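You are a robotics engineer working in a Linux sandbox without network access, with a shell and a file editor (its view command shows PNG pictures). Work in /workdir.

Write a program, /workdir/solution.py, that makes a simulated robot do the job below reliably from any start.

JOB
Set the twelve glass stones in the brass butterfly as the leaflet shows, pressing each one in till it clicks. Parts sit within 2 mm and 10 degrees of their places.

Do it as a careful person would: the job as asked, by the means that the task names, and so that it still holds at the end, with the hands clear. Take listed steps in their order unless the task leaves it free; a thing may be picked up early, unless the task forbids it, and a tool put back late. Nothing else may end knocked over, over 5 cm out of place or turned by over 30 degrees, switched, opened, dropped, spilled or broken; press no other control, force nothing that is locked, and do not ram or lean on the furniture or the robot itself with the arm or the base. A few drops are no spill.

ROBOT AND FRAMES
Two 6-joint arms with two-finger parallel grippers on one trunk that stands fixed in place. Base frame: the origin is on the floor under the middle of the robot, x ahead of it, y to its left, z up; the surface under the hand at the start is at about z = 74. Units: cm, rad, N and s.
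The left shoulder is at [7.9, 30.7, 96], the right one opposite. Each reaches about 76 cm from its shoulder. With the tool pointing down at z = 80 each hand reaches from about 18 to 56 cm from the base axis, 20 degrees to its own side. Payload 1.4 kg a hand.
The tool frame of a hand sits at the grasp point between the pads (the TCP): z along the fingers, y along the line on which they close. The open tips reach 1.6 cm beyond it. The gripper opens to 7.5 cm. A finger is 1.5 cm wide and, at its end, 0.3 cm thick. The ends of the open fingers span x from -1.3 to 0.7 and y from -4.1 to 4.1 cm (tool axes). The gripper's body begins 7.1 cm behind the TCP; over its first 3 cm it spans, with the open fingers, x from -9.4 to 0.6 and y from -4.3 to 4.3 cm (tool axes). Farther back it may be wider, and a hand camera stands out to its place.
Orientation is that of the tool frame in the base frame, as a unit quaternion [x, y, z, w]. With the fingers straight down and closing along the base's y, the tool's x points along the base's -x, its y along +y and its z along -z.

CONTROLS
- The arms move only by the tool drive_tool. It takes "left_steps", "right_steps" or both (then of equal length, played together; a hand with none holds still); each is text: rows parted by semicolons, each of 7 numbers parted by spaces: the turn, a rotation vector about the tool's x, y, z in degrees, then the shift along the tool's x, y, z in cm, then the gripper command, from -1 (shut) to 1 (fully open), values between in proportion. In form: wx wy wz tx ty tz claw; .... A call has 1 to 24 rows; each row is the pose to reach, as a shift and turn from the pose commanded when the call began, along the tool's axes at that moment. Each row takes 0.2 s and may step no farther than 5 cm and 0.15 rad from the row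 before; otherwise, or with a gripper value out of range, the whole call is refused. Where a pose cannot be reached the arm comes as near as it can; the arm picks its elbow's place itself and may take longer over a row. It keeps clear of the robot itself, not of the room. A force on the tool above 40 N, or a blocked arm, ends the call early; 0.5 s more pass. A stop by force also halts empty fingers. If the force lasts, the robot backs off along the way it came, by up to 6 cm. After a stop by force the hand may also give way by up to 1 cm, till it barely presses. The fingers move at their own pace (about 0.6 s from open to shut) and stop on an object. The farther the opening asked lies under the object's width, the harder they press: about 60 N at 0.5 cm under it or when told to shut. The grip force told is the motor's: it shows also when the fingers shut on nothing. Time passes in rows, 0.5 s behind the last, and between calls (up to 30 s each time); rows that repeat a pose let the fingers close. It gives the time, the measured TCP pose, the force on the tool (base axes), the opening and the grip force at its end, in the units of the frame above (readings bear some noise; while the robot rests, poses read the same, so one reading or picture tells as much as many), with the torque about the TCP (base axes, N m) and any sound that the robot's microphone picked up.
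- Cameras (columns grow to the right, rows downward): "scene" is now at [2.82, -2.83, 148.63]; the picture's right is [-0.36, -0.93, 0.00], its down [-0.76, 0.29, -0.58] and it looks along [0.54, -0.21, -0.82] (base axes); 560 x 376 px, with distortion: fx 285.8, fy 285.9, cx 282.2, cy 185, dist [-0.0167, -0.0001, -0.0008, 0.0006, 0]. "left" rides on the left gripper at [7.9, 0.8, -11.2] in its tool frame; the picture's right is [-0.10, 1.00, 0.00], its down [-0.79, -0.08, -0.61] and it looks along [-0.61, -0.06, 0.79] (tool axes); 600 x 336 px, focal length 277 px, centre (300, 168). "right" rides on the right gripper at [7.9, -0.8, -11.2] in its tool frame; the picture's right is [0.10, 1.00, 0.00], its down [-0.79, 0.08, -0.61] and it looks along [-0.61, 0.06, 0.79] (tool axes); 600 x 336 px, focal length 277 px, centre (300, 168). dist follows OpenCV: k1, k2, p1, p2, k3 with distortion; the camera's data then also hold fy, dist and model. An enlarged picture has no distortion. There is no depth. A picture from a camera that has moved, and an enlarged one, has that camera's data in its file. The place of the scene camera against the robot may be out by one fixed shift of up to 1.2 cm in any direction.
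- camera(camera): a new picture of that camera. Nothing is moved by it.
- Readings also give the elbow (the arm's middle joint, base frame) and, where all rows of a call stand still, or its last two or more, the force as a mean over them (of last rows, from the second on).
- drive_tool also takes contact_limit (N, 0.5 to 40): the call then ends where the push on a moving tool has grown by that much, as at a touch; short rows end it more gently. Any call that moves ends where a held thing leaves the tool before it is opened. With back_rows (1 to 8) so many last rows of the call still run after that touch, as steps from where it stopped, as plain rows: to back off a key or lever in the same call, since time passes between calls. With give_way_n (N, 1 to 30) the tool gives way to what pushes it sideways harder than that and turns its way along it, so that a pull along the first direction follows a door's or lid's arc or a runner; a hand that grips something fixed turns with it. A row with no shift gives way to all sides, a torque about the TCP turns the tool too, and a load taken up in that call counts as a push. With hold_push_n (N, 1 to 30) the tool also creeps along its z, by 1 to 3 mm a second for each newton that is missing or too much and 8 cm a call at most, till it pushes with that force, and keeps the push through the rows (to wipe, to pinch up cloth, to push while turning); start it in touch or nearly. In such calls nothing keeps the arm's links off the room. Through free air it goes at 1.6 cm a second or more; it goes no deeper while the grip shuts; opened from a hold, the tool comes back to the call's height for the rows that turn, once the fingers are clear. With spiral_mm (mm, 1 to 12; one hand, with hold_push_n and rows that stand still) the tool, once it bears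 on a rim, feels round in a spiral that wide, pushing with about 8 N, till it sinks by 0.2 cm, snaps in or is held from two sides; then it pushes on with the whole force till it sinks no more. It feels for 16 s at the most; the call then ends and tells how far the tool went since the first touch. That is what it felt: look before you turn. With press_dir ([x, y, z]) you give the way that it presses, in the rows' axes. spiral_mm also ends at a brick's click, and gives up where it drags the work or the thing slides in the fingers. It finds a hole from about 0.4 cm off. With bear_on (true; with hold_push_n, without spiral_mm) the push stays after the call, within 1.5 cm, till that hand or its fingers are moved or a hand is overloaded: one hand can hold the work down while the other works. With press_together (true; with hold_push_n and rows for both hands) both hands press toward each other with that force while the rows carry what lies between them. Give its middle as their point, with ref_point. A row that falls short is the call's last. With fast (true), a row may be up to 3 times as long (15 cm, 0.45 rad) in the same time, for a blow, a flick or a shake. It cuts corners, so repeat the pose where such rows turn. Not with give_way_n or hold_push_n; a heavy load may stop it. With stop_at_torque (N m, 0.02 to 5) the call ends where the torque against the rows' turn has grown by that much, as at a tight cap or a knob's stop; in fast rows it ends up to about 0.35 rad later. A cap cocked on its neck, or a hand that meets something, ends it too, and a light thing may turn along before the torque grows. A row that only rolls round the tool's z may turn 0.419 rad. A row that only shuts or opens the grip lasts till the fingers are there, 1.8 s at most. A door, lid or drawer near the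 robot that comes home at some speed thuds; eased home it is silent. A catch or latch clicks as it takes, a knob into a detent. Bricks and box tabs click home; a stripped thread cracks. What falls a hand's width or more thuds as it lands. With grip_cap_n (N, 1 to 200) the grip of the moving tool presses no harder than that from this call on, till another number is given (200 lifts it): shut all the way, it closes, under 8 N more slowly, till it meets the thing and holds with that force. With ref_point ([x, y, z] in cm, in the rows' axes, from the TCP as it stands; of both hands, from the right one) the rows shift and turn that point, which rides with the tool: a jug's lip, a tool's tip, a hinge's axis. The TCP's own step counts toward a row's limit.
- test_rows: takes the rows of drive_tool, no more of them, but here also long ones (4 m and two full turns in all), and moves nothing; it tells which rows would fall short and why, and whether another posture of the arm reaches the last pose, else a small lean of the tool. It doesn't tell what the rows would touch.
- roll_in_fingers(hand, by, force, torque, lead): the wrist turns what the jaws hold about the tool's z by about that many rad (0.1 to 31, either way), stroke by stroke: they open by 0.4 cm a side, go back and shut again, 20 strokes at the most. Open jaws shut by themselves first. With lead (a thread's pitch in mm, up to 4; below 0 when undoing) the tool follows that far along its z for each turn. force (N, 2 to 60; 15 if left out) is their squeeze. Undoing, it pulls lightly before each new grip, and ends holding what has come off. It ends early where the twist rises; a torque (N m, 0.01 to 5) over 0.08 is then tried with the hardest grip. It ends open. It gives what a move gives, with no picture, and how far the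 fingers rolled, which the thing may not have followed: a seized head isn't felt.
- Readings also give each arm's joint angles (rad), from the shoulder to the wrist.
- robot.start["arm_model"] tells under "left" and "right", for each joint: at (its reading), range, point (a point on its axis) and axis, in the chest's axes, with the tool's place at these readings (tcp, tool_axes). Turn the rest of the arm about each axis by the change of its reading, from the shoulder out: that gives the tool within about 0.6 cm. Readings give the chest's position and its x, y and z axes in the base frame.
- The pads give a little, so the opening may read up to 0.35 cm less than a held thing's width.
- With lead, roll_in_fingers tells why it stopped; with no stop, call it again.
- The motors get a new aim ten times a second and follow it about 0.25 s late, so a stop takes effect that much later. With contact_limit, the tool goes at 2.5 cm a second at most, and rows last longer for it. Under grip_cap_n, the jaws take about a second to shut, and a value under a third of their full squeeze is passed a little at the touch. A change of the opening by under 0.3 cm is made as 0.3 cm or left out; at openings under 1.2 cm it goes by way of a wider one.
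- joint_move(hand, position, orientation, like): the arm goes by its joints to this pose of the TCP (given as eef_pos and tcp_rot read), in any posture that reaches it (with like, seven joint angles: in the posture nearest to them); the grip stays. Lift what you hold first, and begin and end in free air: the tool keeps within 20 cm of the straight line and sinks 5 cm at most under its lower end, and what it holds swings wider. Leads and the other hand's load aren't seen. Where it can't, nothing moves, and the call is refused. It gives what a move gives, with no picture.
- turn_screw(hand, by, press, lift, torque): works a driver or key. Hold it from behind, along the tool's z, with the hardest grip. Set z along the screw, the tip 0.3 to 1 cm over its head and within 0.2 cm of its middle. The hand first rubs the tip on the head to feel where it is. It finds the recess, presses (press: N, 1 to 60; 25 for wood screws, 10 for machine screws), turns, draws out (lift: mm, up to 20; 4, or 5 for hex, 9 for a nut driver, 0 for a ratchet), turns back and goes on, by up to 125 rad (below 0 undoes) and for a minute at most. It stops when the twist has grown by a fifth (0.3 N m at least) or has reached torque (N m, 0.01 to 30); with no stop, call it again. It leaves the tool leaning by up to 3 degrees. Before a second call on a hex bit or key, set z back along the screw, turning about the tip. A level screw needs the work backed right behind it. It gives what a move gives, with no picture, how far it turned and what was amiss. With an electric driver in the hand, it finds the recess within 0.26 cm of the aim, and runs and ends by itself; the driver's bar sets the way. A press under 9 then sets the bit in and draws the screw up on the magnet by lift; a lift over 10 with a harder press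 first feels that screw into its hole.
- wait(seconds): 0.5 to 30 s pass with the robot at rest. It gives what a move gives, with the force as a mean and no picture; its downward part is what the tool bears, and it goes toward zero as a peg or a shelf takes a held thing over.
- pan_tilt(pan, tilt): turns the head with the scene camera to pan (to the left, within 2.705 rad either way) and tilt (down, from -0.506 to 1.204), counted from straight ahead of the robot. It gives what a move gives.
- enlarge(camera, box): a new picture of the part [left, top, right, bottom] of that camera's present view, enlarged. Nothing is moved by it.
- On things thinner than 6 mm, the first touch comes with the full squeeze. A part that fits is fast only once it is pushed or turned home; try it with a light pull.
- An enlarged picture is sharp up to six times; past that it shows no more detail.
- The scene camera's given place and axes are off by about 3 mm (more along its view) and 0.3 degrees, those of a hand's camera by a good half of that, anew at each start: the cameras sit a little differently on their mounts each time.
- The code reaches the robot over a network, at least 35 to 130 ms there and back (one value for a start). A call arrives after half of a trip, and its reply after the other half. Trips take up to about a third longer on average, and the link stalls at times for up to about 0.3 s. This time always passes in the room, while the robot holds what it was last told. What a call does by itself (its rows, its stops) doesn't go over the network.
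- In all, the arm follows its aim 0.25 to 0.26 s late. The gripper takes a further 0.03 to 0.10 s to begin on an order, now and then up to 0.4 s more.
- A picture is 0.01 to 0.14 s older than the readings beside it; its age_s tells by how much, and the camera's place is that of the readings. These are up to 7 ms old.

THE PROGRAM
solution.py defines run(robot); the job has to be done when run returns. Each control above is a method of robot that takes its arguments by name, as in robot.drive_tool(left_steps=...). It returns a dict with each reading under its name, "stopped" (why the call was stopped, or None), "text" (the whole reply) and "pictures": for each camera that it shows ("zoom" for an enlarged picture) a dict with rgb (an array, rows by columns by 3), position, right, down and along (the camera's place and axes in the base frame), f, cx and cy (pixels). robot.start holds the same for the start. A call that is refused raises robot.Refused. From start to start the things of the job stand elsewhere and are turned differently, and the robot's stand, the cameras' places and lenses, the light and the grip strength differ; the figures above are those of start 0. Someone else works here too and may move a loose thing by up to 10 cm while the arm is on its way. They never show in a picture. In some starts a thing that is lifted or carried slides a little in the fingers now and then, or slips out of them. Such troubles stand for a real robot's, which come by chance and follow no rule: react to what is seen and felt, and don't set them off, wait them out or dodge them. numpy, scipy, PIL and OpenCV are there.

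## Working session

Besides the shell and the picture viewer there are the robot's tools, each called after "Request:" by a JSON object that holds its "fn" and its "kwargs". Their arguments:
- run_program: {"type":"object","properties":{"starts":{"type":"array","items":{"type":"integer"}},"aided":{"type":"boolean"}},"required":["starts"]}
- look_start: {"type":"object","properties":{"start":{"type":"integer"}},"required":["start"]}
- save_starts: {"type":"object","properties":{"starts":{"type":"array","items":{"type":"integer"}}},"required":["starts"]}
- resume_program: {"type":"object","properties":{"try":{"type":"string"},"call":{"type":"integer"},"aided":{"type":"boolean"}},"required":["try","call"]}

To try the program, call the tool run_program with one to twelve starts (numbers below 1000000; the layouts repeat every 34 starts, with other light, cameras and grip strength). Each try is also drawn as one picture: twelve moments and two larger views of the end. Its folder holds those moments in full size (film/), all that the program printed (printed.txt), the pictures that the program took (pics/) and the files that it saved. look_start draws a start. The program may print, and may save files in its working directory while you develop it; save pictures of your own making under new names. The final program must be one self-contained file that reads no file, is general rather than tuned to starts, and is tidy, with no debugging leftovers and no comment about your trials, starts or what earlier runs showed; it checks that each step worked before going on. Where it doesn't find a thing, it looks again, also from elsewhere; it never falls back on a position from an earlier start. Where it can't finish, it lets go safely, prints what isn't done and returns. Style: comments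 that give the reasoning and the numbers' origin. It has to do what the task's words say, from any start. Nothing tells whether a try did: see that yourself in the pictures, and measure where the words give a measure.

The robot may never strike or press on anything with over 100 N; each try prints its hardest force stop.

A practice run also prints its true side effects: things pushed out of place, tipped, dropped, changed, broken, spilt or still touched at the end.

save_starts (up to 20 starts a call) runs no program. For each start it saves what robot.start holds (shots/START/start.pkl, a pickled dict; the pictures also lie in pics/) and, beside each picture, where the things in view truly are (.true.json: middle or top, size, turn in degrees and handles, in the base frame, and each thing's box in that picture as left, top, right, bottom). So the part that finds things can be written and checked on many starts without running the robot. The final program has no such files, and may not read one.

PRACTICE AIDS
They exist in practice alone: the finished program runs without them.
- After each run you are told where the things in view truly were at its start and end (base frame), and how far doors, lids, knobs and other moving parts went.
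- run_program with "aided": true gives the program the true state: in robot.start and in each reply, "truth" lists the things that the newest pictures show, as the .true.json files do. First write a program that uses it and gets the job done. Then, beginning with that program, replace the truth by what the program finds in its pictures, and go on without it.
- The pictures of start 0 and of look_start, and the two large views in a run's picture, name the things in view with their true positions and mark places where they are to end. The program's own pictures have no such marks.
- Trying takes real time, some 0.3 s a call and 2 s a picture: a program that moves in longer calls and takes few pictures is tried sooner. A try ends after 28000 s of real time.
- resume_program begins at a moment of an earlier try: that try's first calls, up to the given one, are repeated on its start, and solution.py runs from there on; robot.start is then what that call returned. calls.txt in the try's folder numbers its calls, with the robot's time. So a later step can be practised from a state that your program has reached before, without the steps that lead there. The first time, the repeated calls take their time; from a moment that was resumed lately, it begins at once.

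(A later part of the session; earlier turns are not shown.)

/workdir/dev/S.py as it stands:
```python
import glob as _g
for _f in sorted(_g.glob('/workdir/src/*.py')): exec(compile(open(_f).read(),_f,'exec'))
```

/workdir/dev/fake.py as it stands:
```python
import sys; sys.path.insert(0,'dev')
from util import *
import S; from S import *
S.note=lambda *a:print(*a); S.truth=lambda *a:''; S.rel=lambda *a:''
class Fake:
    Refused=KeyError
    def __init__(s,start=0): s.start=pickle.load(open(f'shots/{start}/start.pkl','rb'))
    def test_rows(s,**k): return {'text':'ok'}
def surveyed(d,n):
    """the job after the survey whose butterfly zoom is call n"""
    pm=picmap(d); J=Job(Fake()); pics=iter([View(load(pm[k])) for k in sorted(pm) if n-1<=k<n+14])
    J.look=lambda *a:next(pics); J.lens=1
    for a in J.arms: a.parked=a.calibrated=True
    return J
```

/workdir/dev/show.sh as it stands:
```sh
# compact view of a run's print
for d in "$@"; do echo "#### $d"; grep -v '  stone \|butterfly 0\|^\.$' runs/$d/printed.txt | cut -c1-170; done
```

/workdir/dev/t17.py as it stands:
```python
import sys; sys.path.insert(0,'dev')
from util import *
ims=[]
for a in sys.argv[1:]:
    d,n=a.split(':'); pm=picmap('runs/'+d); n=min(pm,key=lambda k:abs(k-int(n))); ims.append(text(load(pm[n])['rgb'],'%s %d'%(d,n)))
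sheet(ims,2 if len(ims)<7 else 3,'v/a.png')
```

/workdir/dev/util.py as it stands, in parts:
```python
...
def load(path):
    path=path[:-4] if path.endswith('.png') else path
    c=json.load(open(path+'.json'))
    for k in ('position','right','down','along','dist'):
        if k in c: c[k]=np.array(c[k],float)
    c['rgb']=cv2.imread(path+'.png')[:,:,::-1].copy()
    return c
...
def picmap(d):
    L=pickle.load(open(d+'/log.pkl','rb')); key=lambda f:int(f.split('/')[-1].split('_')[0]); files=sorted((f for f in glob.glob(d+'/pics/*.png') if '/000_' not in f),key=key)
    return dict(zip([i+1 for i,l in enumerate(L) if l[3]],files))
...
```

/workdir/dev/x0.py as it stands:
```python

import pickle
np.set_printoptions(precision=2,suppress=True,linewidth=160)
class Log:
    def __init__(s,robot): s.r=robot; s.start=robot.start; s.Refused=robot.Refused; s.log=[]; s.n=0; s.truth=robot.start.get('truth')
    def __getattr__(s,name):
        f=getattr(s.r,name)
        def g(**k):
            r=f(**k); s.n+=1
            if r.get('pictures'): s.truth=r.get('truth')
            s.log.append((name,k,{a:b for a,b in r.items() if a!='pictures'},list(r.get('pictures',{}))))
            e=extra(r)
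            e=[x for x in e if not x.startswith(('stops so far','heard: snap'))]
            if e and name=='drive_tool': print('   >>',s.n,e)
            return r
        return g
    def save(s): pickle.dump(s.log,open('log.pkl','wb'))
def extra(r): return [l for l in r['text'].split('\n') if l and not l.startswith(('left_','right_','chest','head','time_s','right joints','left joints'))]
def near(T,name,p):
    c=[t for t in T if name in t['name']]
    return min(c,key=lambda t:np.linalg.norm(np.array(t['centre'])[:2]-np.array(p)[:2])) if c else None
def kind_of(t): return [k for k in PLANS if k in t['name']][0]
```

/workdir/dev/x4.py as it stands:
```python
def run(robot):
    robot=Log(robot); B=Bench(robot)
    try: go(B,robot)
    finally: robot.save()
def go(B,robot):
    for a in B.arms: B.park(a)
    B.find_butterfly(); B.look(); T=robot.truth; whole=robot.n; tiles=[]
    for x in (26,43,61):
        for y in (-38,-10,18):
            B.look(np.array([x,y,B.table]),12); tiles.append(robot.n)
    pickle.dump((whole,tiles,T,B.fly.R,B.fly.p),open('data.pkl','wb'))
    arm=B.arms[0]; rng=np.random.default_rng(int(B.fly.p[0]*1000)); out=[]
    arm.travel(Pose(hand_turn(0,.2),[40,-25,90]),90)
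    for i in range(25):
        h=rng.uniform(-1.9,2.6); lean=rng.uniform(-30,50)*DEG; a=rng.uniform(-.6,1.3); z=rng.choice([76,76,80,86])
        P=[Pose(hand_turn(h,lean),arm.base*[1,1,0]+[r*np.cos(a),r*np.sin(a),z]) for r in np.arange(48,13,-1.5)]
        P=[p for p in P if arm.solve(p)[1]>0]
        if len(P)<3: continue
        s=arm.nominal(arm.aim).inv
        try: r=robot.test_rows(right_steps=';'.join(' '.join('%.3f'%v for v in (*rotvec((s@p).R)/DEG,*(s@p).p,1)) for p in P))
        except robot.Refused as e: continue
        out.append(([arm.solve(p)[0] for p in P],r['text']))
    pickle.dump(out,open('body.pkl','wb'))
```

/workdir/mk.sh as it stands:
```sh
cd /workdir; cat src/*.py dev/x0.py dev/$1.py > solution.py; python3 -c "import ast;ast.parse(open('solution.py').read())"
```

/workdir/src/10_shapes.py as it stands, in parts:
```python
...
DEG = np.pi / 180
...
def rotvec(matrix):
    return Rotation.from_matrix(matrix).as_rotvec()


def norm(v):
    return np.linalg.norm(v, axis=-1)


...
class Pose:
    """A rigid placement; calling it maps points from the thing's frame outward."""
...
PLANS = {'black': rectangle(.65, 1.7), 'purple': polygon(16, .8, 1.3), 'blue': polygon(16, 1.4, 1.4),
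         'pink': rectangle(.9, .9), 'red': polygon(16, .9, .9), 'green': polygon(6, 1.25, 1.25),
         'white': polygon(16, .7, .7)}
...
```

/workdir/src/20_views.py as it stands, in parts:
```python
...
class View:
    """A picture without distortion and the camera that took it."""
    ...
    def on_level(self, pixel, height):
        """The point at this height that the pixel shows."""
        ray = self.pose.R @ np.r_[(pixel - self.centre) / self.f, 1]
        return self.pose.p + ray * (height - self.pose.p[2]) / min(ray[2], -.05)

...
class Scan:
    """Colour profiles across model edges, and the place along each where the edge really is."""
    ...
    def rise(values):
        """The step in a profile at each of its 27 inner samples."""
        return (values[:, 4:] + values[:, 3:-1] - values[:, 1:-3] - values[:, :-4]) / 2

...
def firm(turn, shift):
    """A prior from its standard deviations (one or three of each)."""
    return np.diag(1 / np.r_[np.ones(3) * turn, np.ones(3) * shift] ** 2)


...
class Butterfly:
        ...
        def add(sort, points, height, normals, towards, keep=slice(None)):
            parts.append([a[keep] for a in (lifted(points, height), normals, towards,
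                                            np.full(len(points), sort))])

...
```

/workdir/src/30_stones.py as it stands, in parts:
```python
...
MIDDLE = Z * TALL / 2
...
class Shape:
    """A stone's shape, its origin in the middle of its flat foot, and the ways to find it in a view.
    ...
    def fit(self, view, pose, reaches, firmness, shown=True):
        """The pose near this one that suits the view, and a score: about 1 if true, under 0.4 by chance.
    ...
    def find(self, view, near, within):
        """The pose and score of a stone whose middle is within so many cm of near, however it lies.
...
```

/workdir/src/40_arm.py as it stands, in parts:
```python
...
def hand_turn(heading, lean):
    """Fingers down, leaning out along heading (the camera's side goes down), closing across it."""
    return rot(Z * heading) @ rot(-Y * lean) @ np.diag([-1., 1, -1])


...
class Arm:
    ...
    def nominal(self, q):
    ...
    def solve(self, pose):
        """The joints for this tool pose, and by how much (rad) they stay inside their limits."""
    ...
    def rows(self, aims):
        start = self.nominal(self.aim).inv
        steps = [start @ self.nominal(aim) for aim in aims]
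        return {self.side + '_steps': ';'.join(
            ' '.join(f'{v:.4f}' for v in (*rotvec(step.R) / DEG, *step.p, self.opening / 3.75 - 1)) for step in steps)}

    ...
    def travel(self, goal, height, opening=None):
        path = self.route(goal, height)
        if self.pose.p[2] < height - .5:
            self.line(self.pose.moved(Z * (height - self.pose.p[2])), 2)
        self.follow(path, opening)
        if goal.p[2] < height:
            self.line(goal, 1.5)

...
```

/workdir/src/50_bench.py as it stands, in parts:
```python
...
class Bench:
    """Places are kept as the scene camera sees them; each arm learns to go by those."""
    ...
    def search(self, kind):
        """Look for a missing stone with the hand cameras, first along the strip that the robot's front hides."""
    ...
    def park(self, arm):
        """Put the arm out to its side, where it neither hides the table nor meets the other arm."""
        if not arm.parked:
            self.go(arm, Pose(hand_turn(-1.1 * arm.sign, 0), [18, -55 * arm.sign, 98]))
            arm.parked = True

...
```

```bash
cd /workdir; python3 dev/t17.py 015_start27:51 015_start27:56 015_start27:61 015_start27:66 015_start27:169 015_start27:3598;  sh dev/show.sh 015_start0 | sed -n '/#4[6-9][0-9]/,/#530/p' | head -40;  sh dev/show.sh 015_start9 | sed -n '/#47[0-9]/,/#560/p' | head -40
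```

```text
#460   grasp cost 0.1 lean 16 q [ 0.72  0.5   2.14  0.25 -0.06  0.26] width 2.2
#463   again [ 0.03 -0.14  0.04] tilt 1 score 0.92
#466   width 2.03 [ 0.02  0.01 -0.02]
#468   held [-0.02  0.01 -0.  ] rot [-1. -0.  0.] score 1.23
#468   seating cost 0.1 lean 17 q [-0.    0.9   1.34  0.66  0.14 -0.47]
#473   held [0. 0. 0.] rot [0. 0. 0.] score 0.62
#473   sight 434 [0.03 0.03 0.01] [ 0.1 -0.1 -0.2]
#480    press 10 False [1.5, -0.8, 12.0] [-0.27  0.08  0.06]
#481    press 16 True [0.9, -0.1, 16.7] [-0.36  0.13 -0.11]
#482   attempt 0 clicked True
#485 == bezel 10 white
#488  found white [ 31.32 -14.51  74.66] tilt 90 score 1.13 colour 1.00 TRUE [ 32.6 -14.6  74.7] 90
#489   grasp cost 9.3 lean 40 q [ 0.68  0.33  2.64 -0.36 -0.44  0.65] width 1.4
   >> 491 ["right hand out of reach, approached as far as the arm can: row 2 (row 2: the arm would meet the robot's body; short by 0.6 cm and 0.0 rad)"]
Looking afresh: out of reach.
#509  found white [ 31.32 -14.5   74.6 ] tilt 90 score 1.10 colour 1.00 TRUE [ 32.6 -14.6  74.7] 90
#510   grasp cost 9.3 lean 40 q [ 0.68  0.33  2.64 -0.37 -0.44  0.65] width 1.4
   >> 512 ["right hand out of reach, approached as far as the arm can: row 1 (row 1: the arm would meet the robot's body; short by 1.3 cm and 0.017 rad)"]
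Looking afresh: out of reach.
#531  found white [ 31.33 -14.55  74.63] tilt 91 score 1.09 colour 1.00 TRUE [ 32.6 -14.6  74.7] 90
#532   grasp cost 9.3 lean 40 q [ 0.68  0.33  2.64 -0.37 -0.44  0.65] width 1.4
   >> 534 ["right hand out of reach, approached as far as the arm can: row 1 (row 1: the arm would meet the robot's body; short by 1.2 cm and 0.017 rad)"]
Looking afresh: out of reach.
#553  found white [ 31.29 -14.53  74.59] tilt 91 score 1.08 colour 1.00 TRUE [ 32.6 -14.6  74.7] 90
#554   grasp cost 9.3 lean 40 q [ 0.68  0.33  2.64 -0.36 -0.44  0.66] width 1.4
   >> 556 ["right hand out of reach, approached as far as the arm can: row 1 (row 1: the arm would meet the robot's body; short by 1.6 cm and 0.035 rad)"]
Looking afresh: it found no way there; nothing moved.
#573  found white [ 31.33 -14.53  74.62] tilt 90 score 1.16 colour 1.00 TRUE [ 32.6 -14.6  74.7] 90
#574   grasp cost 9.3 lean 40 q [ 0.68  0.33  2.64 -0.37 -0.44  0.65] width 1.4
   >> 576 ["right hand out of reach, approached as far as the arm can: row 1 (row 1: the arm would meet the robot's body; short by 0.9 cm and 0.017 rad)"]
Looking afresh: out of reach.
#595  found white [ 31.3  -14.52  74.61] tilt 90 score 1.09 colour 1.00 TRUE [ 32.6 -14.6  74.7] 90
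#596   grasp cost 9.3 lean 40 q [ 0.68  0.33  2.64 -0.36 -0.44  0.65] width 1.4
   >> 598 ["right hand out of reach, approached as far as the arm can: row 1 (row 1: the arm would meet the robot's body; short by 1.5 cm and 0.035 rad)"]
Looking afresh: out of reach.
#617  found white [ 31.29 -14.52  74.66] tilt 90 score 1.12 colour 1.00 TRUE [ 32.6 -14.6  74.7] 90
#618   grasp cost 9.3 lean 40 q [ 0.68  0.33  2.64 -0.36 -0.44  0.65] width 1.4
   >> 620 ["right hand out of reach, approached as far as the arm can: row 1 (row 1: the arm would meet the robot's body; short by 1.3 cm and 0.017 rad)"]
Looking afresh: out of reach.
#639  found white [ 31.31 -14.52  74.61] tilt 90 score 1.15 colour 1.00 TRUE [ 32.6 -14.6  74.7] 90
#472  found white [26.08  0.41 75.23] tilt 1 score 1.16 colour 0.97 TRUE [26.1  0.8 75.5] 0
#473   grasp cost 0.0 lean 16 q [ 0.96  0.58  1.94  0.43  0.07 -0.23] width 1.4
#477   again [ 0.06 -0.01 -0.02] tilt 1 score 1.17
#484   width 1.16 [0.05 0.09 0.31]
#486   held [ 0.   -0.02  0.23] rot [-5.  1.  0.] score 1.66
#486   seating cost 0.0 lean 17 q [ 0.24  0.89  1.36  0.68 -0.05 -0.06]
#490   held [0. 0. 0.] rot [0. 0. 0.] score 1.03
#490   sight 323 [-0.02  0.07  0.04] [0.1 0.1 0.2]
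   >> 495 ['stopped in row 4 (right hand): the held thing left the tool; the commanded pose is now the measured one']
Looking afresh: stopped in row 4 (right hand): the held thing left the tool; the commanded pose is now the measured one.
#515  found white [ 52.01 -20.34  74.7 ] tilt 81 score 1.03 colour 0.98 TRUE [ 51.7 -19.6  75.1] 80
#516   grasp cost 7.1 lean 52 q [ 0.41  0.8   1.82  0.03 -0.73  0.79] width 1.4
#519   again [-0.06 -0.01 -0.22] tilt 78 score 0.98
#523   width 1.25 [0.11 0.11 0.12]
#525   held [0.06 0.01 0.05] rot [ 0.  0. -2.] score 0.85
#525   no seating inf
#526   put down at [ 40.   -10.    74.05] lean -28 tilt 1 cost 1.7
#538  found white [39.88 -9.87 74.36] tilt 1 score 1.12 colour 1.00 TRUE [39.8 -9.3 74.7] 0
#539   grasp cost 0.0 lean 16 q [ 0.53  0.7   1.78  0.47  0.04 -0.12] width 1.4
#542   again [ 0.08 -0.14 -0.06] tilt 1 score 1.32
   >> 550 ['stopped in row 1 (right hand): the force on the tool passed its limit at 40 N (the readings are from after the stop); the commanded pose is now the measured o
Looking afresh: stopped in row 1 (right hand): the force on the tool passed its limit at 40 N (the readings are from after the stop); the commanded pose is now the measur
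#571  found white [41.53 -9.39 74.38] tilt 1 score 1.18 colour 1.00 TRUE [41.5 -8.8 74.7] 0
#572   grasp cost 0.0 lean 16 q [ 0.52  0.75  1.69  0.51  0.03 -0.06] width 1.4
#577   again [ 0.11 -0.14 -0.06] tilt 1 score 1.19
#585   width 1.25 [-0.04 -0.14 -0.09]
#587   held [ 0.15 -0.02  0.2 ] rot [-0. -0. -1.] score 1.54
#587   seating cost 0.0 lean 15 q [ 0.21  0.94  1.27  0.74  0.02 -0.04]
#592   held [0. 0. 0.] rot [0. 0. 0.] score 0.66
#592   sight 324 [0.1  0.02 0.04] [ 0.2 -0.2  0. ]
#599   attempt 0 clicked True
#619 off home None
All twelve stones are set.
END done 12 calls 619 real 802 cpu 66
```

View /workdir/v/a.png

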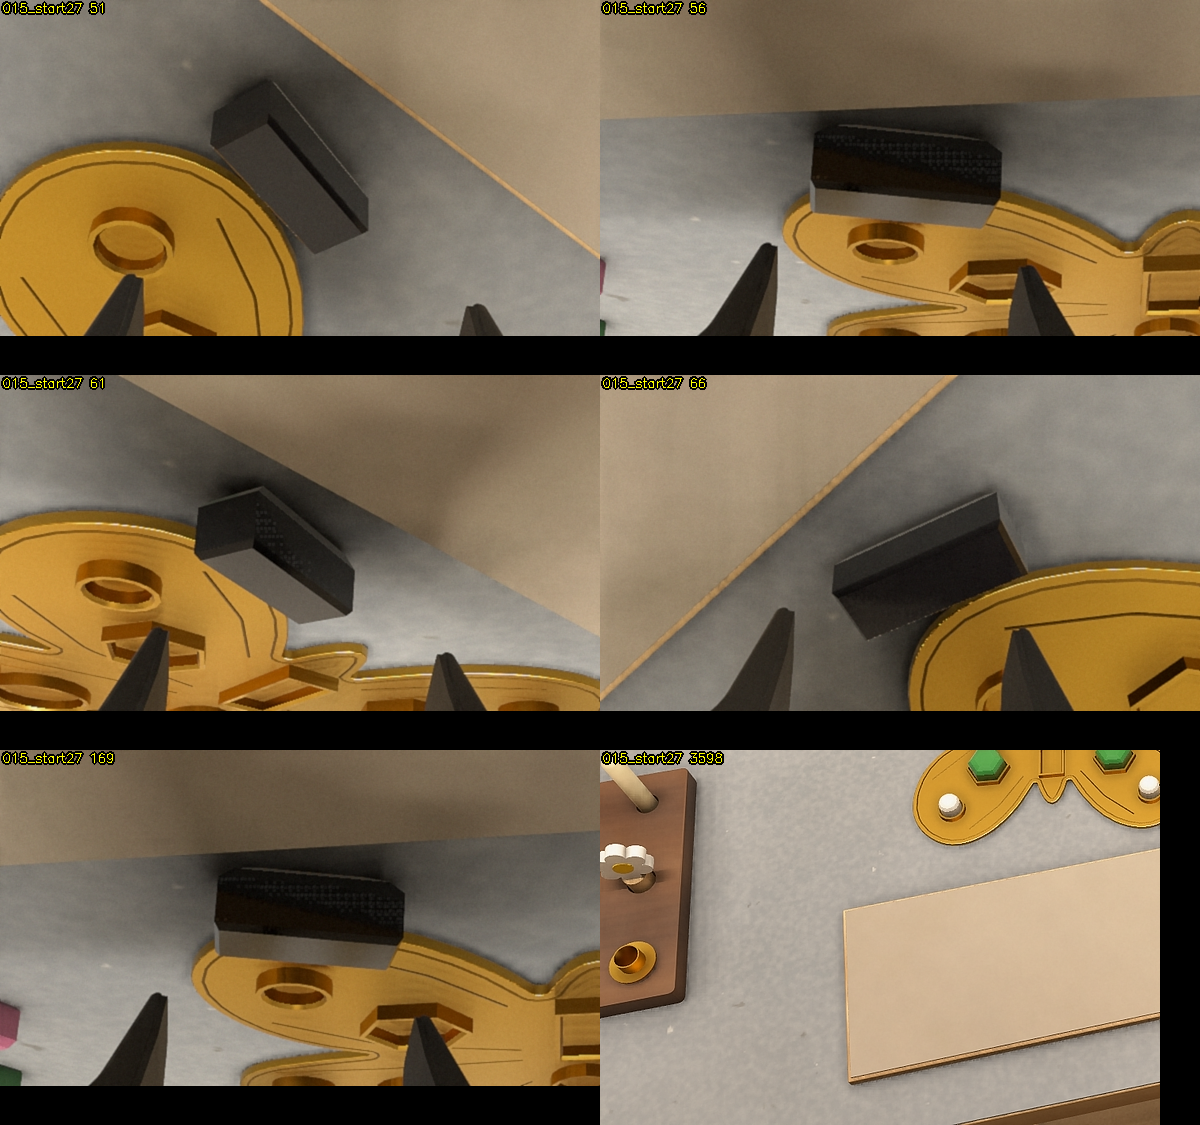

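```bash
cd /workdir; sh dev/show.sh 015_start3 | sed -n '/#36[0-9]/,/#56[0-9]/p' | head -24; sed -n '543,552p' runs/015_start9/calls.txt | cut -c1-200; python3 - <<'E'
import pickle,numpy as np
L=pickle.load(open('runs/015_start9/log.pkl','rb'))
for i in range(540,551):
    n,k,r,p=L[i]; print(i+1,n,r.get('right_eef_pos'),r.get('right_force'),r.get('right_grip_width'),r.get('stopped'))
L=pickle.load(open('runs/015_start0/log.pkl','rb'))
for i in range(487,493):
    n,k,r,p=L[i]; print(i+1,n,r.get('right_eef_pos'),r.get('right_joint angles'),r['text'][:300] if n=='test_rows' else '')
L=pickle.load(open('runs/015_start3/log.pkl','rb'))
for i in range(425,445):
    n,k,r,p=L[i]; print(i+1,n,r['text'][:230] if n=='test_rows' else r.get('right_eef_pos'))
E
python3 dev/t17.py 015_start3:364 015_start3:423 015_start3:6 015_start9:542 015_start9:486 015_start9:515
```

```text
#360 == bezel 9 green
   >> 382 ["right hand out of reach, approached as far as the arm can: row 19 (row 19: the arm would meet the robot's body; short by 0.3 cm and 0.052 rad)"]
Looking afresh: out of reach.
#423  found green [ 17.12 -21.56  74.51] tilt 30 score 1.12 colour 1.00 TRUE [ 17.2 -20.5  75.1] 31
#463 calibrated left 5 [-0.4  0.4  0.2 -0.3 -0.   0.1] [ 0.43 -0.54 -0.59] [-0.25  0.02  0.21] 1.3
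Looking afresh: neither hand can get at the green stone.
   >> 540 ["right hand out of reach, approached as far as the arm can: row 19 (row 19: the arm would meet the robot's body; short by 0.3 cm and 0.052 rad)"]
Looking afresh: out of reach.
#581  found green [ 17.12 -21.54  74.51] tilt 30 score 1.12 colour 1.00 TRUE [ 17.2 -20.5  75.1] 31
Looking afresh: neither hand can get at the green stone.
   >> 685 ["right hand out of reach, approached as far as the arm can: row 22 (row 22: the arm would meet the robot's body; short by 0.4 cm and 0.07 rad)"]
Looking afresh: out of reach.
#726  found green [ 17.13 -21.51  74.54] tilt 30 score 1.13 colour 1.00 TRUE [ 17.2 -20.5  75.1] 31
Looking afresh: neither hand can get at the green stone.
   >> 830 ["right hand out of reach, approached as far as the arm can: row 19 (row 19: the arm would meet the robot's body; short by 0.4 cm and 0.07 rad)"]
Looking afresh: out of reach.
#871  found green [ 17.09 -21.56  74.54] tilt 30 score 1.14 colour 1.00 TRUE [ 17.2 -20.5  75.1] 31
Looking afresh: neither hand can get at the green stone.
   >> 975 ["right hand out of reach, approached as far as the arm can: row 19 (row 19: the arm would meet the robot's body; short by 0.3 cm and 0.052 rad)"]
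Looking afresh: out of reach.
#1016  found green [ 17.1  -21.54  74.51] tilt 30 score 1.14 colour 1.00 TRUE [ 17.2 -20.5  75.1] 31
Looking afresh: neither hand can get at the green stone.
   >> 1120 ["right hand out of reach, approached as far as the arm can: row 19 (row 19: the arm would meet the robot's body; short by 0.3 cm and 0.052 rad)"]
Looking afresh: out of reach.
543 763.4 s drive_tool
544 764.9 s drive_tool
545 766.2 s drive_tool
546 767.6 s drive_tool
547 768.9 s drive_tool
548 770.3 s drive_tool
549 771.7 s drive_tool
550 772.5 s drive_tool
551 773.9 s drive_tool
552 775.1 s drive_tool
541 drive_tool [39.64, -10.32, 77.77] [-0.2, 0.1, 1.7] 2.44 None
542 enlarge None None None None
543 drive_tool [39.6, -10.4, 75.88] [-2.3, -0.9, 1.1] 2.44 None
544 drive_tool [39.87, -10.18, 76.01] [0.1, 0.0, -1.2] 2.44 None
545 drive_tool [40.02, -10.23, 76.24] [1.6, 1.8, -1.9] 2.44 None
546 drive_tool [39.68, -10.18, 76.13] [0.6, -0.2, 0.8] 2.44 None
547 drive_tool [39.79, -10.37, 76.17] [1.9, 2.2, -2.1] 2.44 None
548 drive_tool [39.67, -10.25, 76.12] [0.2, 0.6, -0.9] 2.44 None
549 drive_tool [39.78, -10.4, 76.13] [-2.3, -0.4, -0.3] 2.44 None
550 drive_tool [40.0, -10.08, 76.72] [-1.6, -0.7, 0.7] 0.0 stopped in row 1 (right hand): the force on the tool passed its limit at 40 N (the readings are from after the stop); the commanded pose is now the measured one
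551 drive_tool [40.0, -10.09, 76.71] [-0.9, -0.4, 1.0] 0.0 None
488 enlarge None None 
489 test_rows None None every row is in reach
490 drive_tool [32.22, -14.66, 79.53] [0.682, 0.159, 0.0, 2.604, -0.164, 2.009, 0.651] 
491 drive_tool [32.14, -14.81, 78.56] [0.681, 0.199, 0.0, 2.616, -0.215, 2.011, 0.651] 
492 joint_move [32.14, -14.81, 78.57] [0.681, 0.199, 0.0, 2.616, -0.215, 2.011, 0.651] 
493 drive_tool [20.34, -54.6, 97.8] [-1.051, 0.234, 0.0, 1.574, 1.353, 1.58, 0.082] 
426 test_rows right hand would fall short: row 9 (row 9: the arm would meet the robot's body; short by 10.8 cm and 0.0 rad; no clear posture reaches the last pose from here; it does with the tool turned by [-0.14, 0.489, 0.122] rad about the ba
427 test_rows right hand would fall short: row 1, 2, 3, 4, 5, 6, 7 (row 1: the arm would meet the robot's body; short by 0.3 cm and 0.07 rad; no clear posture reaches the last pose from here; it does with the tool turned by [-0.14, 0.489, 0.14]
428 test_rows right hand would fall short: row 1, 2, 3, 4, 5, 6, 7 (row 1: the arm would meet the robot's body; short by 0.2 cm and 0.052 rad; no clear posture reaches the last pose from here; it does with the tool turned by [-0.07, 0.244, 0.08
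429 test_rows right hand would fall short: row 9 (row 9: the arm would meet the robot's body; short by 10.8 cm and 0.0 rad; no clear posture reaches the last pose from here)
430 test_rows right hand would fall short: row 2, 3, 4, 5, 6, 7 (row 2: the arm would meet the robot's body; short by 0.6 cm and 0.157 rad; no clear posture reaches the last pose from here; it does with the tool turned by [-0.227, 0.471, 0.0] r
431 test_rows right hand would fall short: row 2, 3, 4, 5, 6, 7 (row 2: the arm would meet the robot's body; short by 0.7 cm and 0.175 rad; no clear posture reaches the last pose from here; it does with the tool turned by [-0.227, 0.471, 0.0] r
432 test_rows right hand would fall short: row 2, 3, 4, 5, 6, 7 (row 2: the arm would meet the robot's body; short by 0.4 cm and 0.122 rad; no clear posture reaches the last pose from here; it does with the tool turned by [-0.227, 0.471, 0.0] r
433 test_rows right hand would fall short: row 9 (row 9: the arm would meet the robot's body; short by 10.7 cm and 0.0 rad; no clear posture reaches the last pose from here; it does with the tool turned by [-0.14, 0.489, 0.122] rad about the ba
434 test_rows right hand would fall short: row 1, 2, 3, 4, 5, 6 (row 1: the arm would meet the robot's body; short by 0.3 cm and 0.07 rad; no clear posture reaches the last pose from here; it does with the tool turned by [-0.209, 0.105, 0.122] 
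435 test_rows right hand would fall short: row 1, 2, 3, 4, 5, 6, 7, 8 (row 1: the arm would meet the robot's body; short by 0.2 cm and 0.052 rad; no clear posture reaches the last pose from here; it does with the tool turned by [-0.14, 0.489, 0
436 test_rows right hand would fall short: row 10 (row 10: the arm would meet the robot's body; short by 10.6 cm and 0.0 rad; no clear posture reaches the last pose from here)
437 test_rows right hand would fall short: row 2, 3, 4, 5, 6, 7 (row 2: the arm would meet the robot's body; short by 0.4 cm and 0.122 rad; no clear posture reaches the last pose from here; it does with the tool turned by [-0.105, 0.244, 0.0] r
438 test_rows right hand would fall short: row 1, 2, 3, 4, 5, 6, 7 (row 1: the arm would meet the robot's body; short by 0.2 cm and 0.052 rad; no clear posture reaches the last pose from here; it does with the tool turned by [-0.07, 0.244, 0.08
439 test_rows right hand would fall short: row 2, 3, 4, 5, 6, 7 (row 2: the arm would meet the robot's body; short by 0.6 cm and 0.157 rad; no clear posture reaches the last pose from here; it does with the tool turned by [-0.227, 0.471, 0.0] r
440 test_rows right hand would fall short: row 2, 3, 4, 5, 6, 7 (row 2: the arm would meet the robot's body; short by 0.8 cm and 0.209 rad; no clear posture reaches the last pose from here)
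441 test_rows right hand would fall short: row 1, 2, 3, 4, 5 (row 1: the arm would meet the robot's body; short by 0.4 cm and 0.052 rad; another posture of the arm reaches the last pose)
442 test_rows right hand would fall short: row 2, 3, 4, 5, 6, 7 (row 2: the arm would meet the robot's body; short by 0.5 cm and 0.14 rad; no clear posture reaches the last pose from here; it does with the tool turned by [-0.227, 0.471, 0.0] ra
443 test_rows right hand would fall short: row 2, 3, 4, 5, 6, 7 (row 2: the arm would meet the robot's body; short by 0.3 cm and 0.087 rad; no clear posture reaches the last pose from here; it does with the tool turned by [-0.227, 0.105, 0.105]
444 test_rows right hand would fall short: row 1, 2, 3, 4, 5, 6 (row 1: the arm would meet the robot's body; short by 0.3 cm and 0.07 rad; no clear posture reaches the last pose from here; it does with the tool turned by [-0.209, 0.105, 0.122] 
445 test_rows right hand would fall short: row 2, 3, 4, 5, 6, 7 (row 2: the arm would meet the robot's body; short by 0.4 cm and 0.122 rad; no clear posture reaches the last pose from here; it does with the tool turned by [-0.105, 0.244, 0.0] r
```

View /workdir/v/a.png

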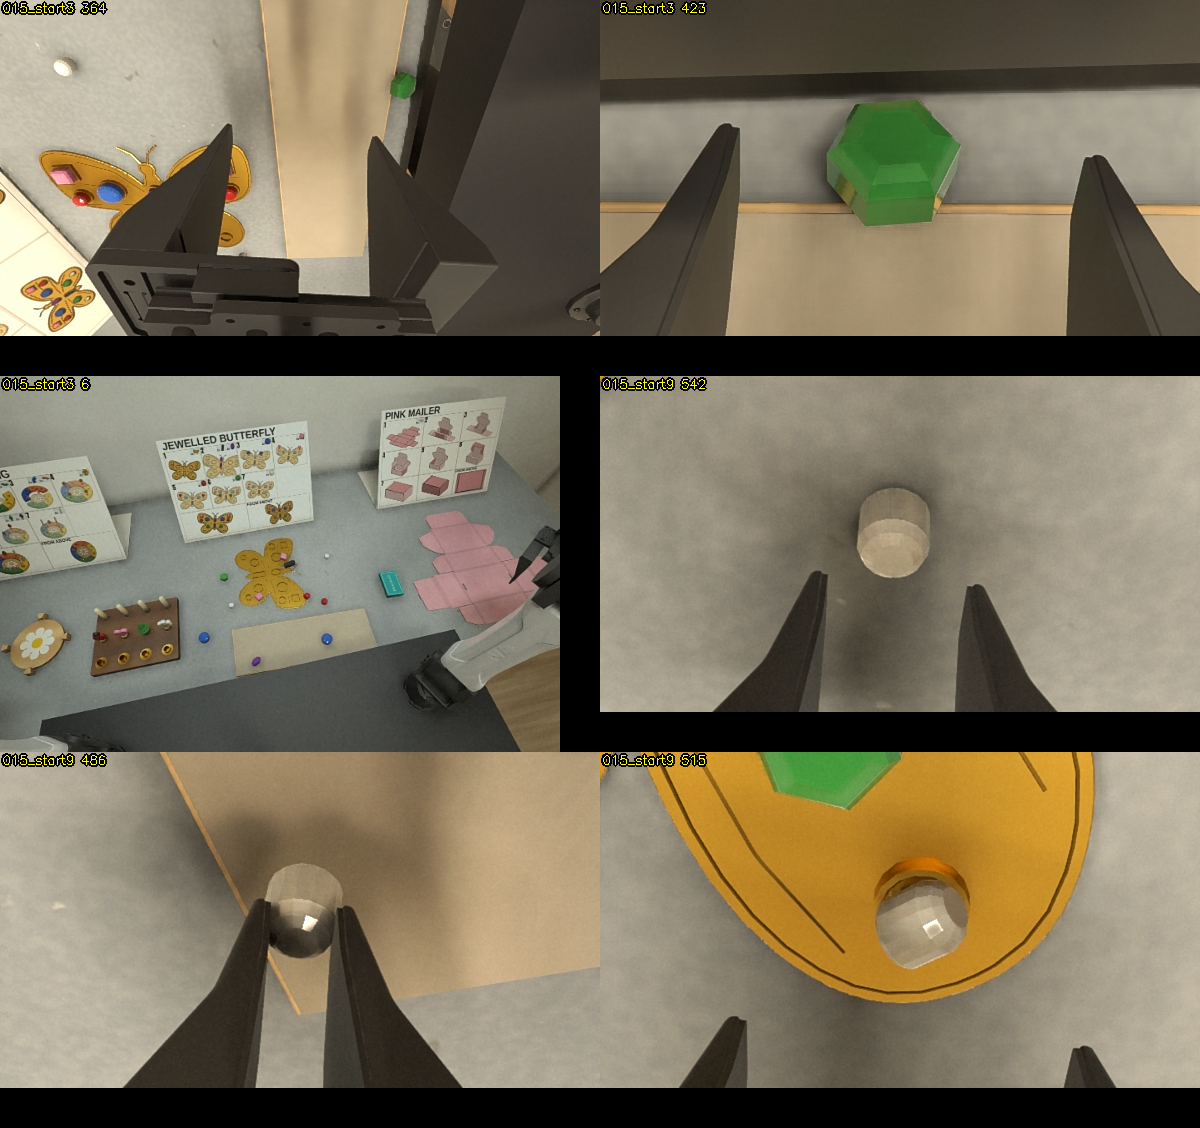

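```bash
cd /workdir; cat > dev/t29.py <<'E'
import re,sys,glob,numpy as np,collections
np.set_printoptions(precision=2,suppress=True,linewidth=170)
num=lambda s:np.array([float(x) for x in re.findall(r'-?\d+\.\d*',s)])
R=collections.defaultdict(list)
for d in [g for a in sys.argv[1:] for g in sorted(glob.glob('runs/'+a+'*'))]:
    dz=None; seen=set(); cur=None; sights=[]; rows=[]
    for l in open(d+'/printed.txt'):
        if 'butterfly 0' in l and dz is None: dz=num(l[l.index('['):])[2]-74.42
        if ' sight ' in l: sights.append(num(l[l.index('['):])[2])
        m=re.search(r'found (\w+) (\[.*?\]) tilt (\d+) score (\S+).*TRUE (\[.*?\]) (\d+)',l)
        if m:
            key=(m[1],m[5]); cur=None
            if key in seen or float(m[4])<.6: continue
            seen.add(key); cur=dict(kind=m[1],z=num(m[2])[2]-num(m[5])[2]-dz,tilt=int(m[6])); rows.append(cur)
        elif cur and 'again' in l and 'z2' not in cur: cur['z2']=cur['z']+num(l[l.index('['):])[2]
        elif cur and 'grasp cost' in l: cur['lean']=int(re.search(r'lean (-?\d+)',l)[1])
        elif cur and ' held ' in l and 'h' not in cur: cur['h']=num(l[l.index('['):])[:3]
    s=np.median(sights); print(d,'sight z %.2f'%s)
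    for r in rows:
        if 'z2' in r and r['tilt']<5: R[r['kind']].append((r['z']-s,r['z2']-s,*r.get('h',[np.nan]*3)))
for k,v in R.items():
    v=np.array(v); print('%-7s'%k,len(v),'median',np.nanmedian(v,0),'sd',np.nanstd(v,0))
E
python3 dev/t29.py 013 015
```

```text
runs/013_start4 sight z 0.21
runs/015_start0 sight z 0.01
runs/015_start27 sight z 0.02
runs/015_start3 sight z 0.06
runs/015_start9 sight z 0.02
black   3 median [ 0.    0.03  0.17 -0.01 -0.16] sd [0.07 0.05 0.01 0.01 0.01]
purple  5 median [ 0.19  0.28  0.13  0.   -0.02] sd [0.08 0.12 0.11 0.01 0.06]
blue    12 median [ 0.23  0.19  0.02  0.   -0.04] sd [0.17 0.18 0.04 0.01 0.04]
pink    13 median [ 0.22  0.11  0.07 -0.01 -0.03] sd [0.13 0.13 0.07 0.02 0.08]
red     12 median [ 0.16  0.11  0.04  0.   -0.04] sd [0.15 0.13 0.08 0.01 0.07]
green   11 median [ 0.21  0.19  0.03  0.   -0.07] sd [0.16 0.14 0.04 0.01 0.05]
white   14 median [ 0.45  0.39 -0.05  0.    0.17] sd [0.1  0.1  0.07 0.01 0.06]
```

```bash
cd /workdir; cat > dev/t30.py <<'E'
from fake import *
import re,collections,os
num=lambda s:np.array([float(x) for x in re.findall(r'-?\d+\.\d*',s)])
shapes={k:Shape(k) for k in PLANS}; data=[]
for d in sorted(glob.glob('runs/01[35]_*')):
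    dz=None; seen=set(); pm=picmap(d); L=open(d+'/printed.txt').readlines()
    s=np.median([num(l[l.index('['):])[2] for l in L if ' sight ' in l])
    for l in L:
        if 'butterfly 0' in l and dz is None: dz=num(l[l.index('['):])[2]-74.42
        m=re.search(r'#(\d+) +found (\w+) (\[.*?\]) tilt (\d+) score (\S+).*TRUE (\[.*?\]) (\d+)',l)
        if not m or (m[2],m[6]) in seen or float(m[5])<.7 or int(m[7])>3: continue
        seen.add((m[2],m[6])); v=View(load(pm[int(m[1])])); sh=shapes[m[2]]
        near=v.on_level(v.centre if 0 else v.size/2,num(m[3])[2]+.3)
        T,sc=sh.find(v,near,2.)
        if sc>.7: data.append((d,int(m[1]),m[2],T.R,T.p,num(m[3])[2]-num(m[6])[2]-dz-s))
pickle.dump(data,open('dev/bias.pkl','wb')); print(len(data))
E
time python3 dev/t30.py
cat > dev/t31.py <<'E'
from fake import *
import collections
shapes={k:Shape(k) for k in PLANS}; data=pickle.load(open('dev/bias.pkl','rb')); pms={d:picmap(d) for d in {x[0] for x in data}}
old=S.Scan.choose; mode=[0]
def choose(self,response,merit):
    if mode[0]: response=norm(Scan.rise((self.colours/255)**mode[0]))
    return old(self,response,merit)
S.Scan.choose=choose
R=collections.defaultdict(list)
for d,n,k,Rm,p,b in data:
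    v=View(load(pms[d][n])); row=[]
    for m in (0,1,1.6,2.2):
        mode[0]=m; T,s=shapes[k].fit(v,Pose(Rm,p),(.12,.08,.07,.07,.06,.06),firm(.15,[1,1,.5])); row.append(b+T(MIDDLE)[2]-Pose(Rm,p)(MIDDLE)[2])
    R[k].append(row)
for k,v in R.items(): v=np.array(v); print('%-7s'%k,len(v),np.median(v,0).round(2),v.std(0).round(2))
E
python3 dev/t31.py
```

```text
71
black   3 [0.07 0.09 0.1  0.11] [0.07 0.07 0.08 0.09]
purple  5 [0.25 0.27 0.28 0.29] [0.1 0.1 0.1 0.1]
blue    12 [0.25 0.25 0.26 0.26] [0.17 0.18 0.18 0.18]
pink    13 [0.28 0.27 0.25 0.24] [0.13 0.13 0.12 0.12]
red     12 [0.18 0.19 0.21 0.22] [0.15 0.15 0.15 0.15]
green   11 [0.24 0.25 0.26 0.26] [0.16 0.16 0.15 0.15]
white   15 [0.42 0.4  0.39 0.37] [0.1  0.1  0.1  0.09]
real	3m11.973s
user	3m11.135s
sys	0m0.179s
```

```bash
cd /workdir; grep -l body.pkl dev/*.py; python3 - <<'E'
import pickle
b=pickle.load(open('dev/body.pkl','rb')); print(type(b),len(b)); 
for x in (b[:3] if isinstance(b,list) else list(b.items())[:3]): print(x)
L=pickle.load(open('runs/015_start3/log.pkl','rb'))
import collections,re
for i in (425,426,428,440): print(L[i][2]['text'])
s=pickle.load(open('shots/0/start.pkl','rb')); print(s.keys()); print(s['arm_model']['right'])
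E
```

```text
dev/t19.py
dev/t20.py
dev/x4.py
<class 'tuple'> 2Traceback (most recent call last):
  File "<stdin>", line 3, in <module>
AttributeError: 'tuple' object has no attribute 'items'
```

```bash
cd /workdir; cat dev/t19.py dev/t20.py; grep -n -B25 -A3 body.pkl dev/x4.py | head -60; python3 - <<'E'
import pickle
L=pickle.load(open('runs/015_start3/log.pkl','rb'))
for i in (425,426,428,440): print(L[i][2]['text'])
s=pickle.load(open('shots/0/start.pkl','rb')); print(s.keys()); print(s['arm_model']['right'])
E
```

```text
import sys,re; sys.path.insert(0,'dev')
from util import *
from S import *
r=type('r',(),{})(); r.start=pickle.load(open('shots/0/start.pkl','rb')); A=Arm(r,'right')
Q=[];Yl=[]; why={}
for f in glob.glob('runs/012_*/body.pkl'):
    for qs,t in pickle.load(open(f,'rb')):
        m=re.search(r'short: row ([\d, ]+)\(row (\d+): ([^;]*)',t)
        if not m:
            if 'every' not in t: print(t[:150])
            Q+=qs; Yl+=[0]*len(qs); continue
        k=int(m.group(2))-1; why[m.group(3)]=why.get(m.group(3),0)+1
        Q+=qs[:k]; Yl+=[0]*k
        if 'body' in m.group(3) and k>0: Q.append(qs[k]); Yl.append(1)
print(why); Q=np.array(Q); Yl=np.array(Yl); pickle.dump((Q,Yl),open('dev/body.pkl','wb'))
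for q in Q[Yl==1][:70:2]:
    T=A.nominal(q); print(q.round(2),'tcp',T.p.round(0),'cam',(T@A.camera).p.round(0),'wrist',T(-A.HAND).round(0))
import sys,re; sys.path.insert(0,'dev')
from util import *
from S import *
from scipy.optimize import differential_evolution
r=type('r',(),{})(); r.start=pickle.load(open('shots/0/start.pkl','rb')); A=Arm(r,'right')
Q,Yl=pickle.load(open('dev/body.pkl','rb'))
L=np.array([(0,0,0),(7.9,-.8,-11.2),(-8,0,-10),(-3,4,-10),(-3,-4,-10),(-4.4,0,-16.6)])
def pts(q):
    T=A.nominal(q); out=np.array([np.cos(q[0]),np.sin(q[0]),0]); t=q[1:4].sum()
    return np.r_[T(L),[T(-A.HAND)-7.39*(np.sin(t)*out+np.cos(t)*Z)]]
P=np.array([pts(q) for q in Q])
keep=(P[:,:,0].min(1)<27); P=P[keep]; Y_=Yl[keep]; print(len(P),Y_.sum())
def m(x):
    r=np.r_[x[0],x[1],x[2],x[3],x[3],x[4],x[5]]
    slab=np.where(P[...,2]>x[6],np.hypot(np.maximum(P[...,0]-x[10],0),P[...,2]-x[6]),P[...,0]-x[10])
    trunk=np.hypot(P[...,0],np.maximum(np.abs(P[...,1])-x[9],0))-x[7]; col=np.hypot(P[...,0]-6,P[...,1]+30)-x[8]
    return (np.minimum(np.minimum(slab,trunk),col)-r).min(1)
def loss(x):
    v=m(x); return np.minimum(np.maximum(0,v[Y_==1]),3).sum()+np.minimum(np.maximum(0,-v[Y_==0]),3).sum()
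b=differential_evolution(loss,[(0,10)]*6+[(70,110),(0,25),(0,15),(0,30),(12,16)],seed=0,maxiter=150,popsize=12,tol=.001); print(b.x.round(1),b.fun)
v=m(b.x); print(np.percentile(v[Y_==1],[0,5,25,50,75,95,100]),np.percentile(v[Y_==0],[0,1,5,10]))
for k in range(P.shape[1]): print(k,np.percentile(P[Y_==0,k,0],[0,1,5]))
1-def run(robot):
2-    robot=Log(robot); B=Bench(robot)
3-    try: go(B,robot)
4-    finally: robot.save()
5-def go(B,robot):
6-    for a in B.arms: B.park(a)
7-    B.find_butterfly(); B.look(); T=robot.truth; whole=robot.n; tiles=[]
8-    for x in (26,43,61):
9-        for y in (-38,-10,18):
10-            B.look(np.array([x,y,B.table]),12); tiles.append(robot.n)
11-    pickle.dump((whole,tiles,T,B.fly.R,B.fly.p),open('data.pkl','wb'))
12-    arm=B.arms[0]; rng=np.random.default_rng(int(B.fly.p[0]*1000)); out=[]
13-    arm.travel(Pose(hand_turn(0,.2),[40,-25,90]),90)
14-    for i in range(25):
15-        h=rng.uniform(-1.9,2.6); lean=rng.uniform(-30,50)*DEG; a=rng.uniform(-.6,1.3); z=rng.choice([76,76,80,86])
16-        P=[Pose(hand_turn(h,lean),arm.base*[1,1,0]+[r*np.cos(a),r*np.sin(a),z]) for r in np.arange(48,13,-1.5)]
17-        P=[p for p in P if arm.solve(p)[1]>0]
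18-        if len(P)<3: continue
19-        s=arm.nominal(arm.aim).inv
20-        try: r=robot.test_rows(right_steps=';'.join(' '.join('%.3f'%v for v in (*rotvec((s@p).R)/DEG,*(s@p).p,1)) for p in P))
21-        except robot.Refused as e: continue
22-        out.append(([arm.solve(p)[0] for p in P],r['text']))
23:    pickle.dump(out,open('body.pkl','wb'))
right hand would fall short: row 9 (row 9: the arm would meet the robot's body; short by 10.8 cm and 0.0 rad; no clear posture reaches the last pose from here; it does with the tool turned by [-0.14, 0.489, 0.122] rad about the base axes)
right hand would fall short: row 1, 2, 3, 4, 5, 6, 7 (row 1: the arm would meet the robot's body; short by 0.3 cm and 0.07 rad; no clear posture reaches the last pose from here; it does with the tool turned by [-0.14, 0.489, 0.14] rad about the base axes)
right hand would fall short: row 9 (row 9: the arm would meet the robot's body; short by 10.8 cm and 0.0 rad; no clear posture reaches the last pose from here)
right hand would fall short: row 1, 2, 3, 4, 5 (row 1: the arm would meet the robot's body; short by 0.4 cm and 0.052 rad; another posture of the arm reaches the last pose)
dict_keys(['stopped', 'text', 'time_s', 'left_eef_pos', 'left_tcp_rot', 'left_force', 'left_wrist_torque', 'left_grip_width', 'left_finger_force', 'left_joint angles', 'left_elbow', 'right_eef_pos', 'right_tcp_rot', 'right_force', 'right_wrist_torque', 'right_grip_width', 'right_finger_force', 'right_joint angles', 'right_elbow', 'chest position', 'chest axes', 'head pan, tilt', 'pictures', 'arm_model'])
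{'at': [0.1857, 0.11048, 0.0, 1.54601, 1.48283, 1.56347, 0.18466], 'range': [[-2.58309, 3.01942], [-1.53589, 2.05949], [0.0, 0.0], [0.03491, 3.05433], [-1.53589, 1.53589], [0.03491, 3.10669], [-2.05949, 2.05949]], 'point': [[6.0, -30.0, -4.09], [7.97, -29.63, 0.0], [7.97, -29.63, 0.0], [10.82, -29.09, 26.24], [35.32, -24.49, 30.12], [39.22, -23.76, 22.73], [35.34, -24.46, 19.19]], 'axis': [[0.0, 0.0, 1.0], [-0.1846, 0.9828, 0.0], [0.0, 0.0, 0.0], [-0.1846, 0.9828, 0.0], [-0.1846, 0.9828, 0.0], [-0.9828, -0.1846, -0.0023], [0.0009, 0.0075, -1.0]], 'slides': [False, False, False, False, False, False, False], 'tcp': [30.95, -24.37, 6.09], 'tool_axes': [[-1.0, -0.0009, -0.0009], [-0.0009, 1.0, 0.0075], [0.0009, 0.0075, -1.0]]}
```

```bash
cd /workdir; cat > dev/x7.py <<'E'
def run(robot):
    import re,time
    B=Bench(robot)
    for a in B.arms: B.park(a)
    arm=B.arms[0]; seed=int(abs(robot.start['right_eef_pos'][0])*1000); rng=np.random.default_rng(seed); out=[]
    arm.travel(Pose(hand_turn(0,.2),[40,-25,90]),90,3.5)
    t0=time.time()
    while len(out)<700 and time.time()-t0<900:
        lean=rng.uniform(-38,54)*DEG; y=rng.choice([-20.5,20.5,rng.uniform(-48,20),rng.uniform(-40,0)]); z=rng.choice([76,76,76,rng.uniform(76,84),rng.uniform(80,96)])
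        h=np.arctan2(y+30,16)+rng.uniform(-2,2)
        P=[Pose(hand_turn(h,lean),[x,y,z]) for x in np.arange(40,11,-1.6)]
        ok=[arm.solve(p)[1]>0.02 and arm.solve(p)[0][2]>.5 for p in P]
        if sum(ok)<4: continue
        i=ok.index(True); j=(ok+[False]).index(False,i); P=P[i:j]
        if len(P)<4 or P[-1].p[0]>30: continue
        q0=arm.solve(P[0])[0]; pre=[arm.nominal(arm.aim+(q0-arm.aim)*s) for s in np.linspace(0,1,6)[1:-1]]
        s=arm.nominal(arm.aim).inv
        try: r=robot.test_rows(right_steps=';'.join(' '.join('%.3f'%v for v in (*rotvec((s@p).R)/DEG,*(s@p).p,-.07)) for p in pre+P))
        except robot.Refused as e: continue
        out.append((h,lean,y,z,[p.p[0] for p in P],r['text']))
    pickle.dump(out,open('body2.pkl','wb')); print(len(out))
E
sh mk.sh x7
```

```text
(no output)
```

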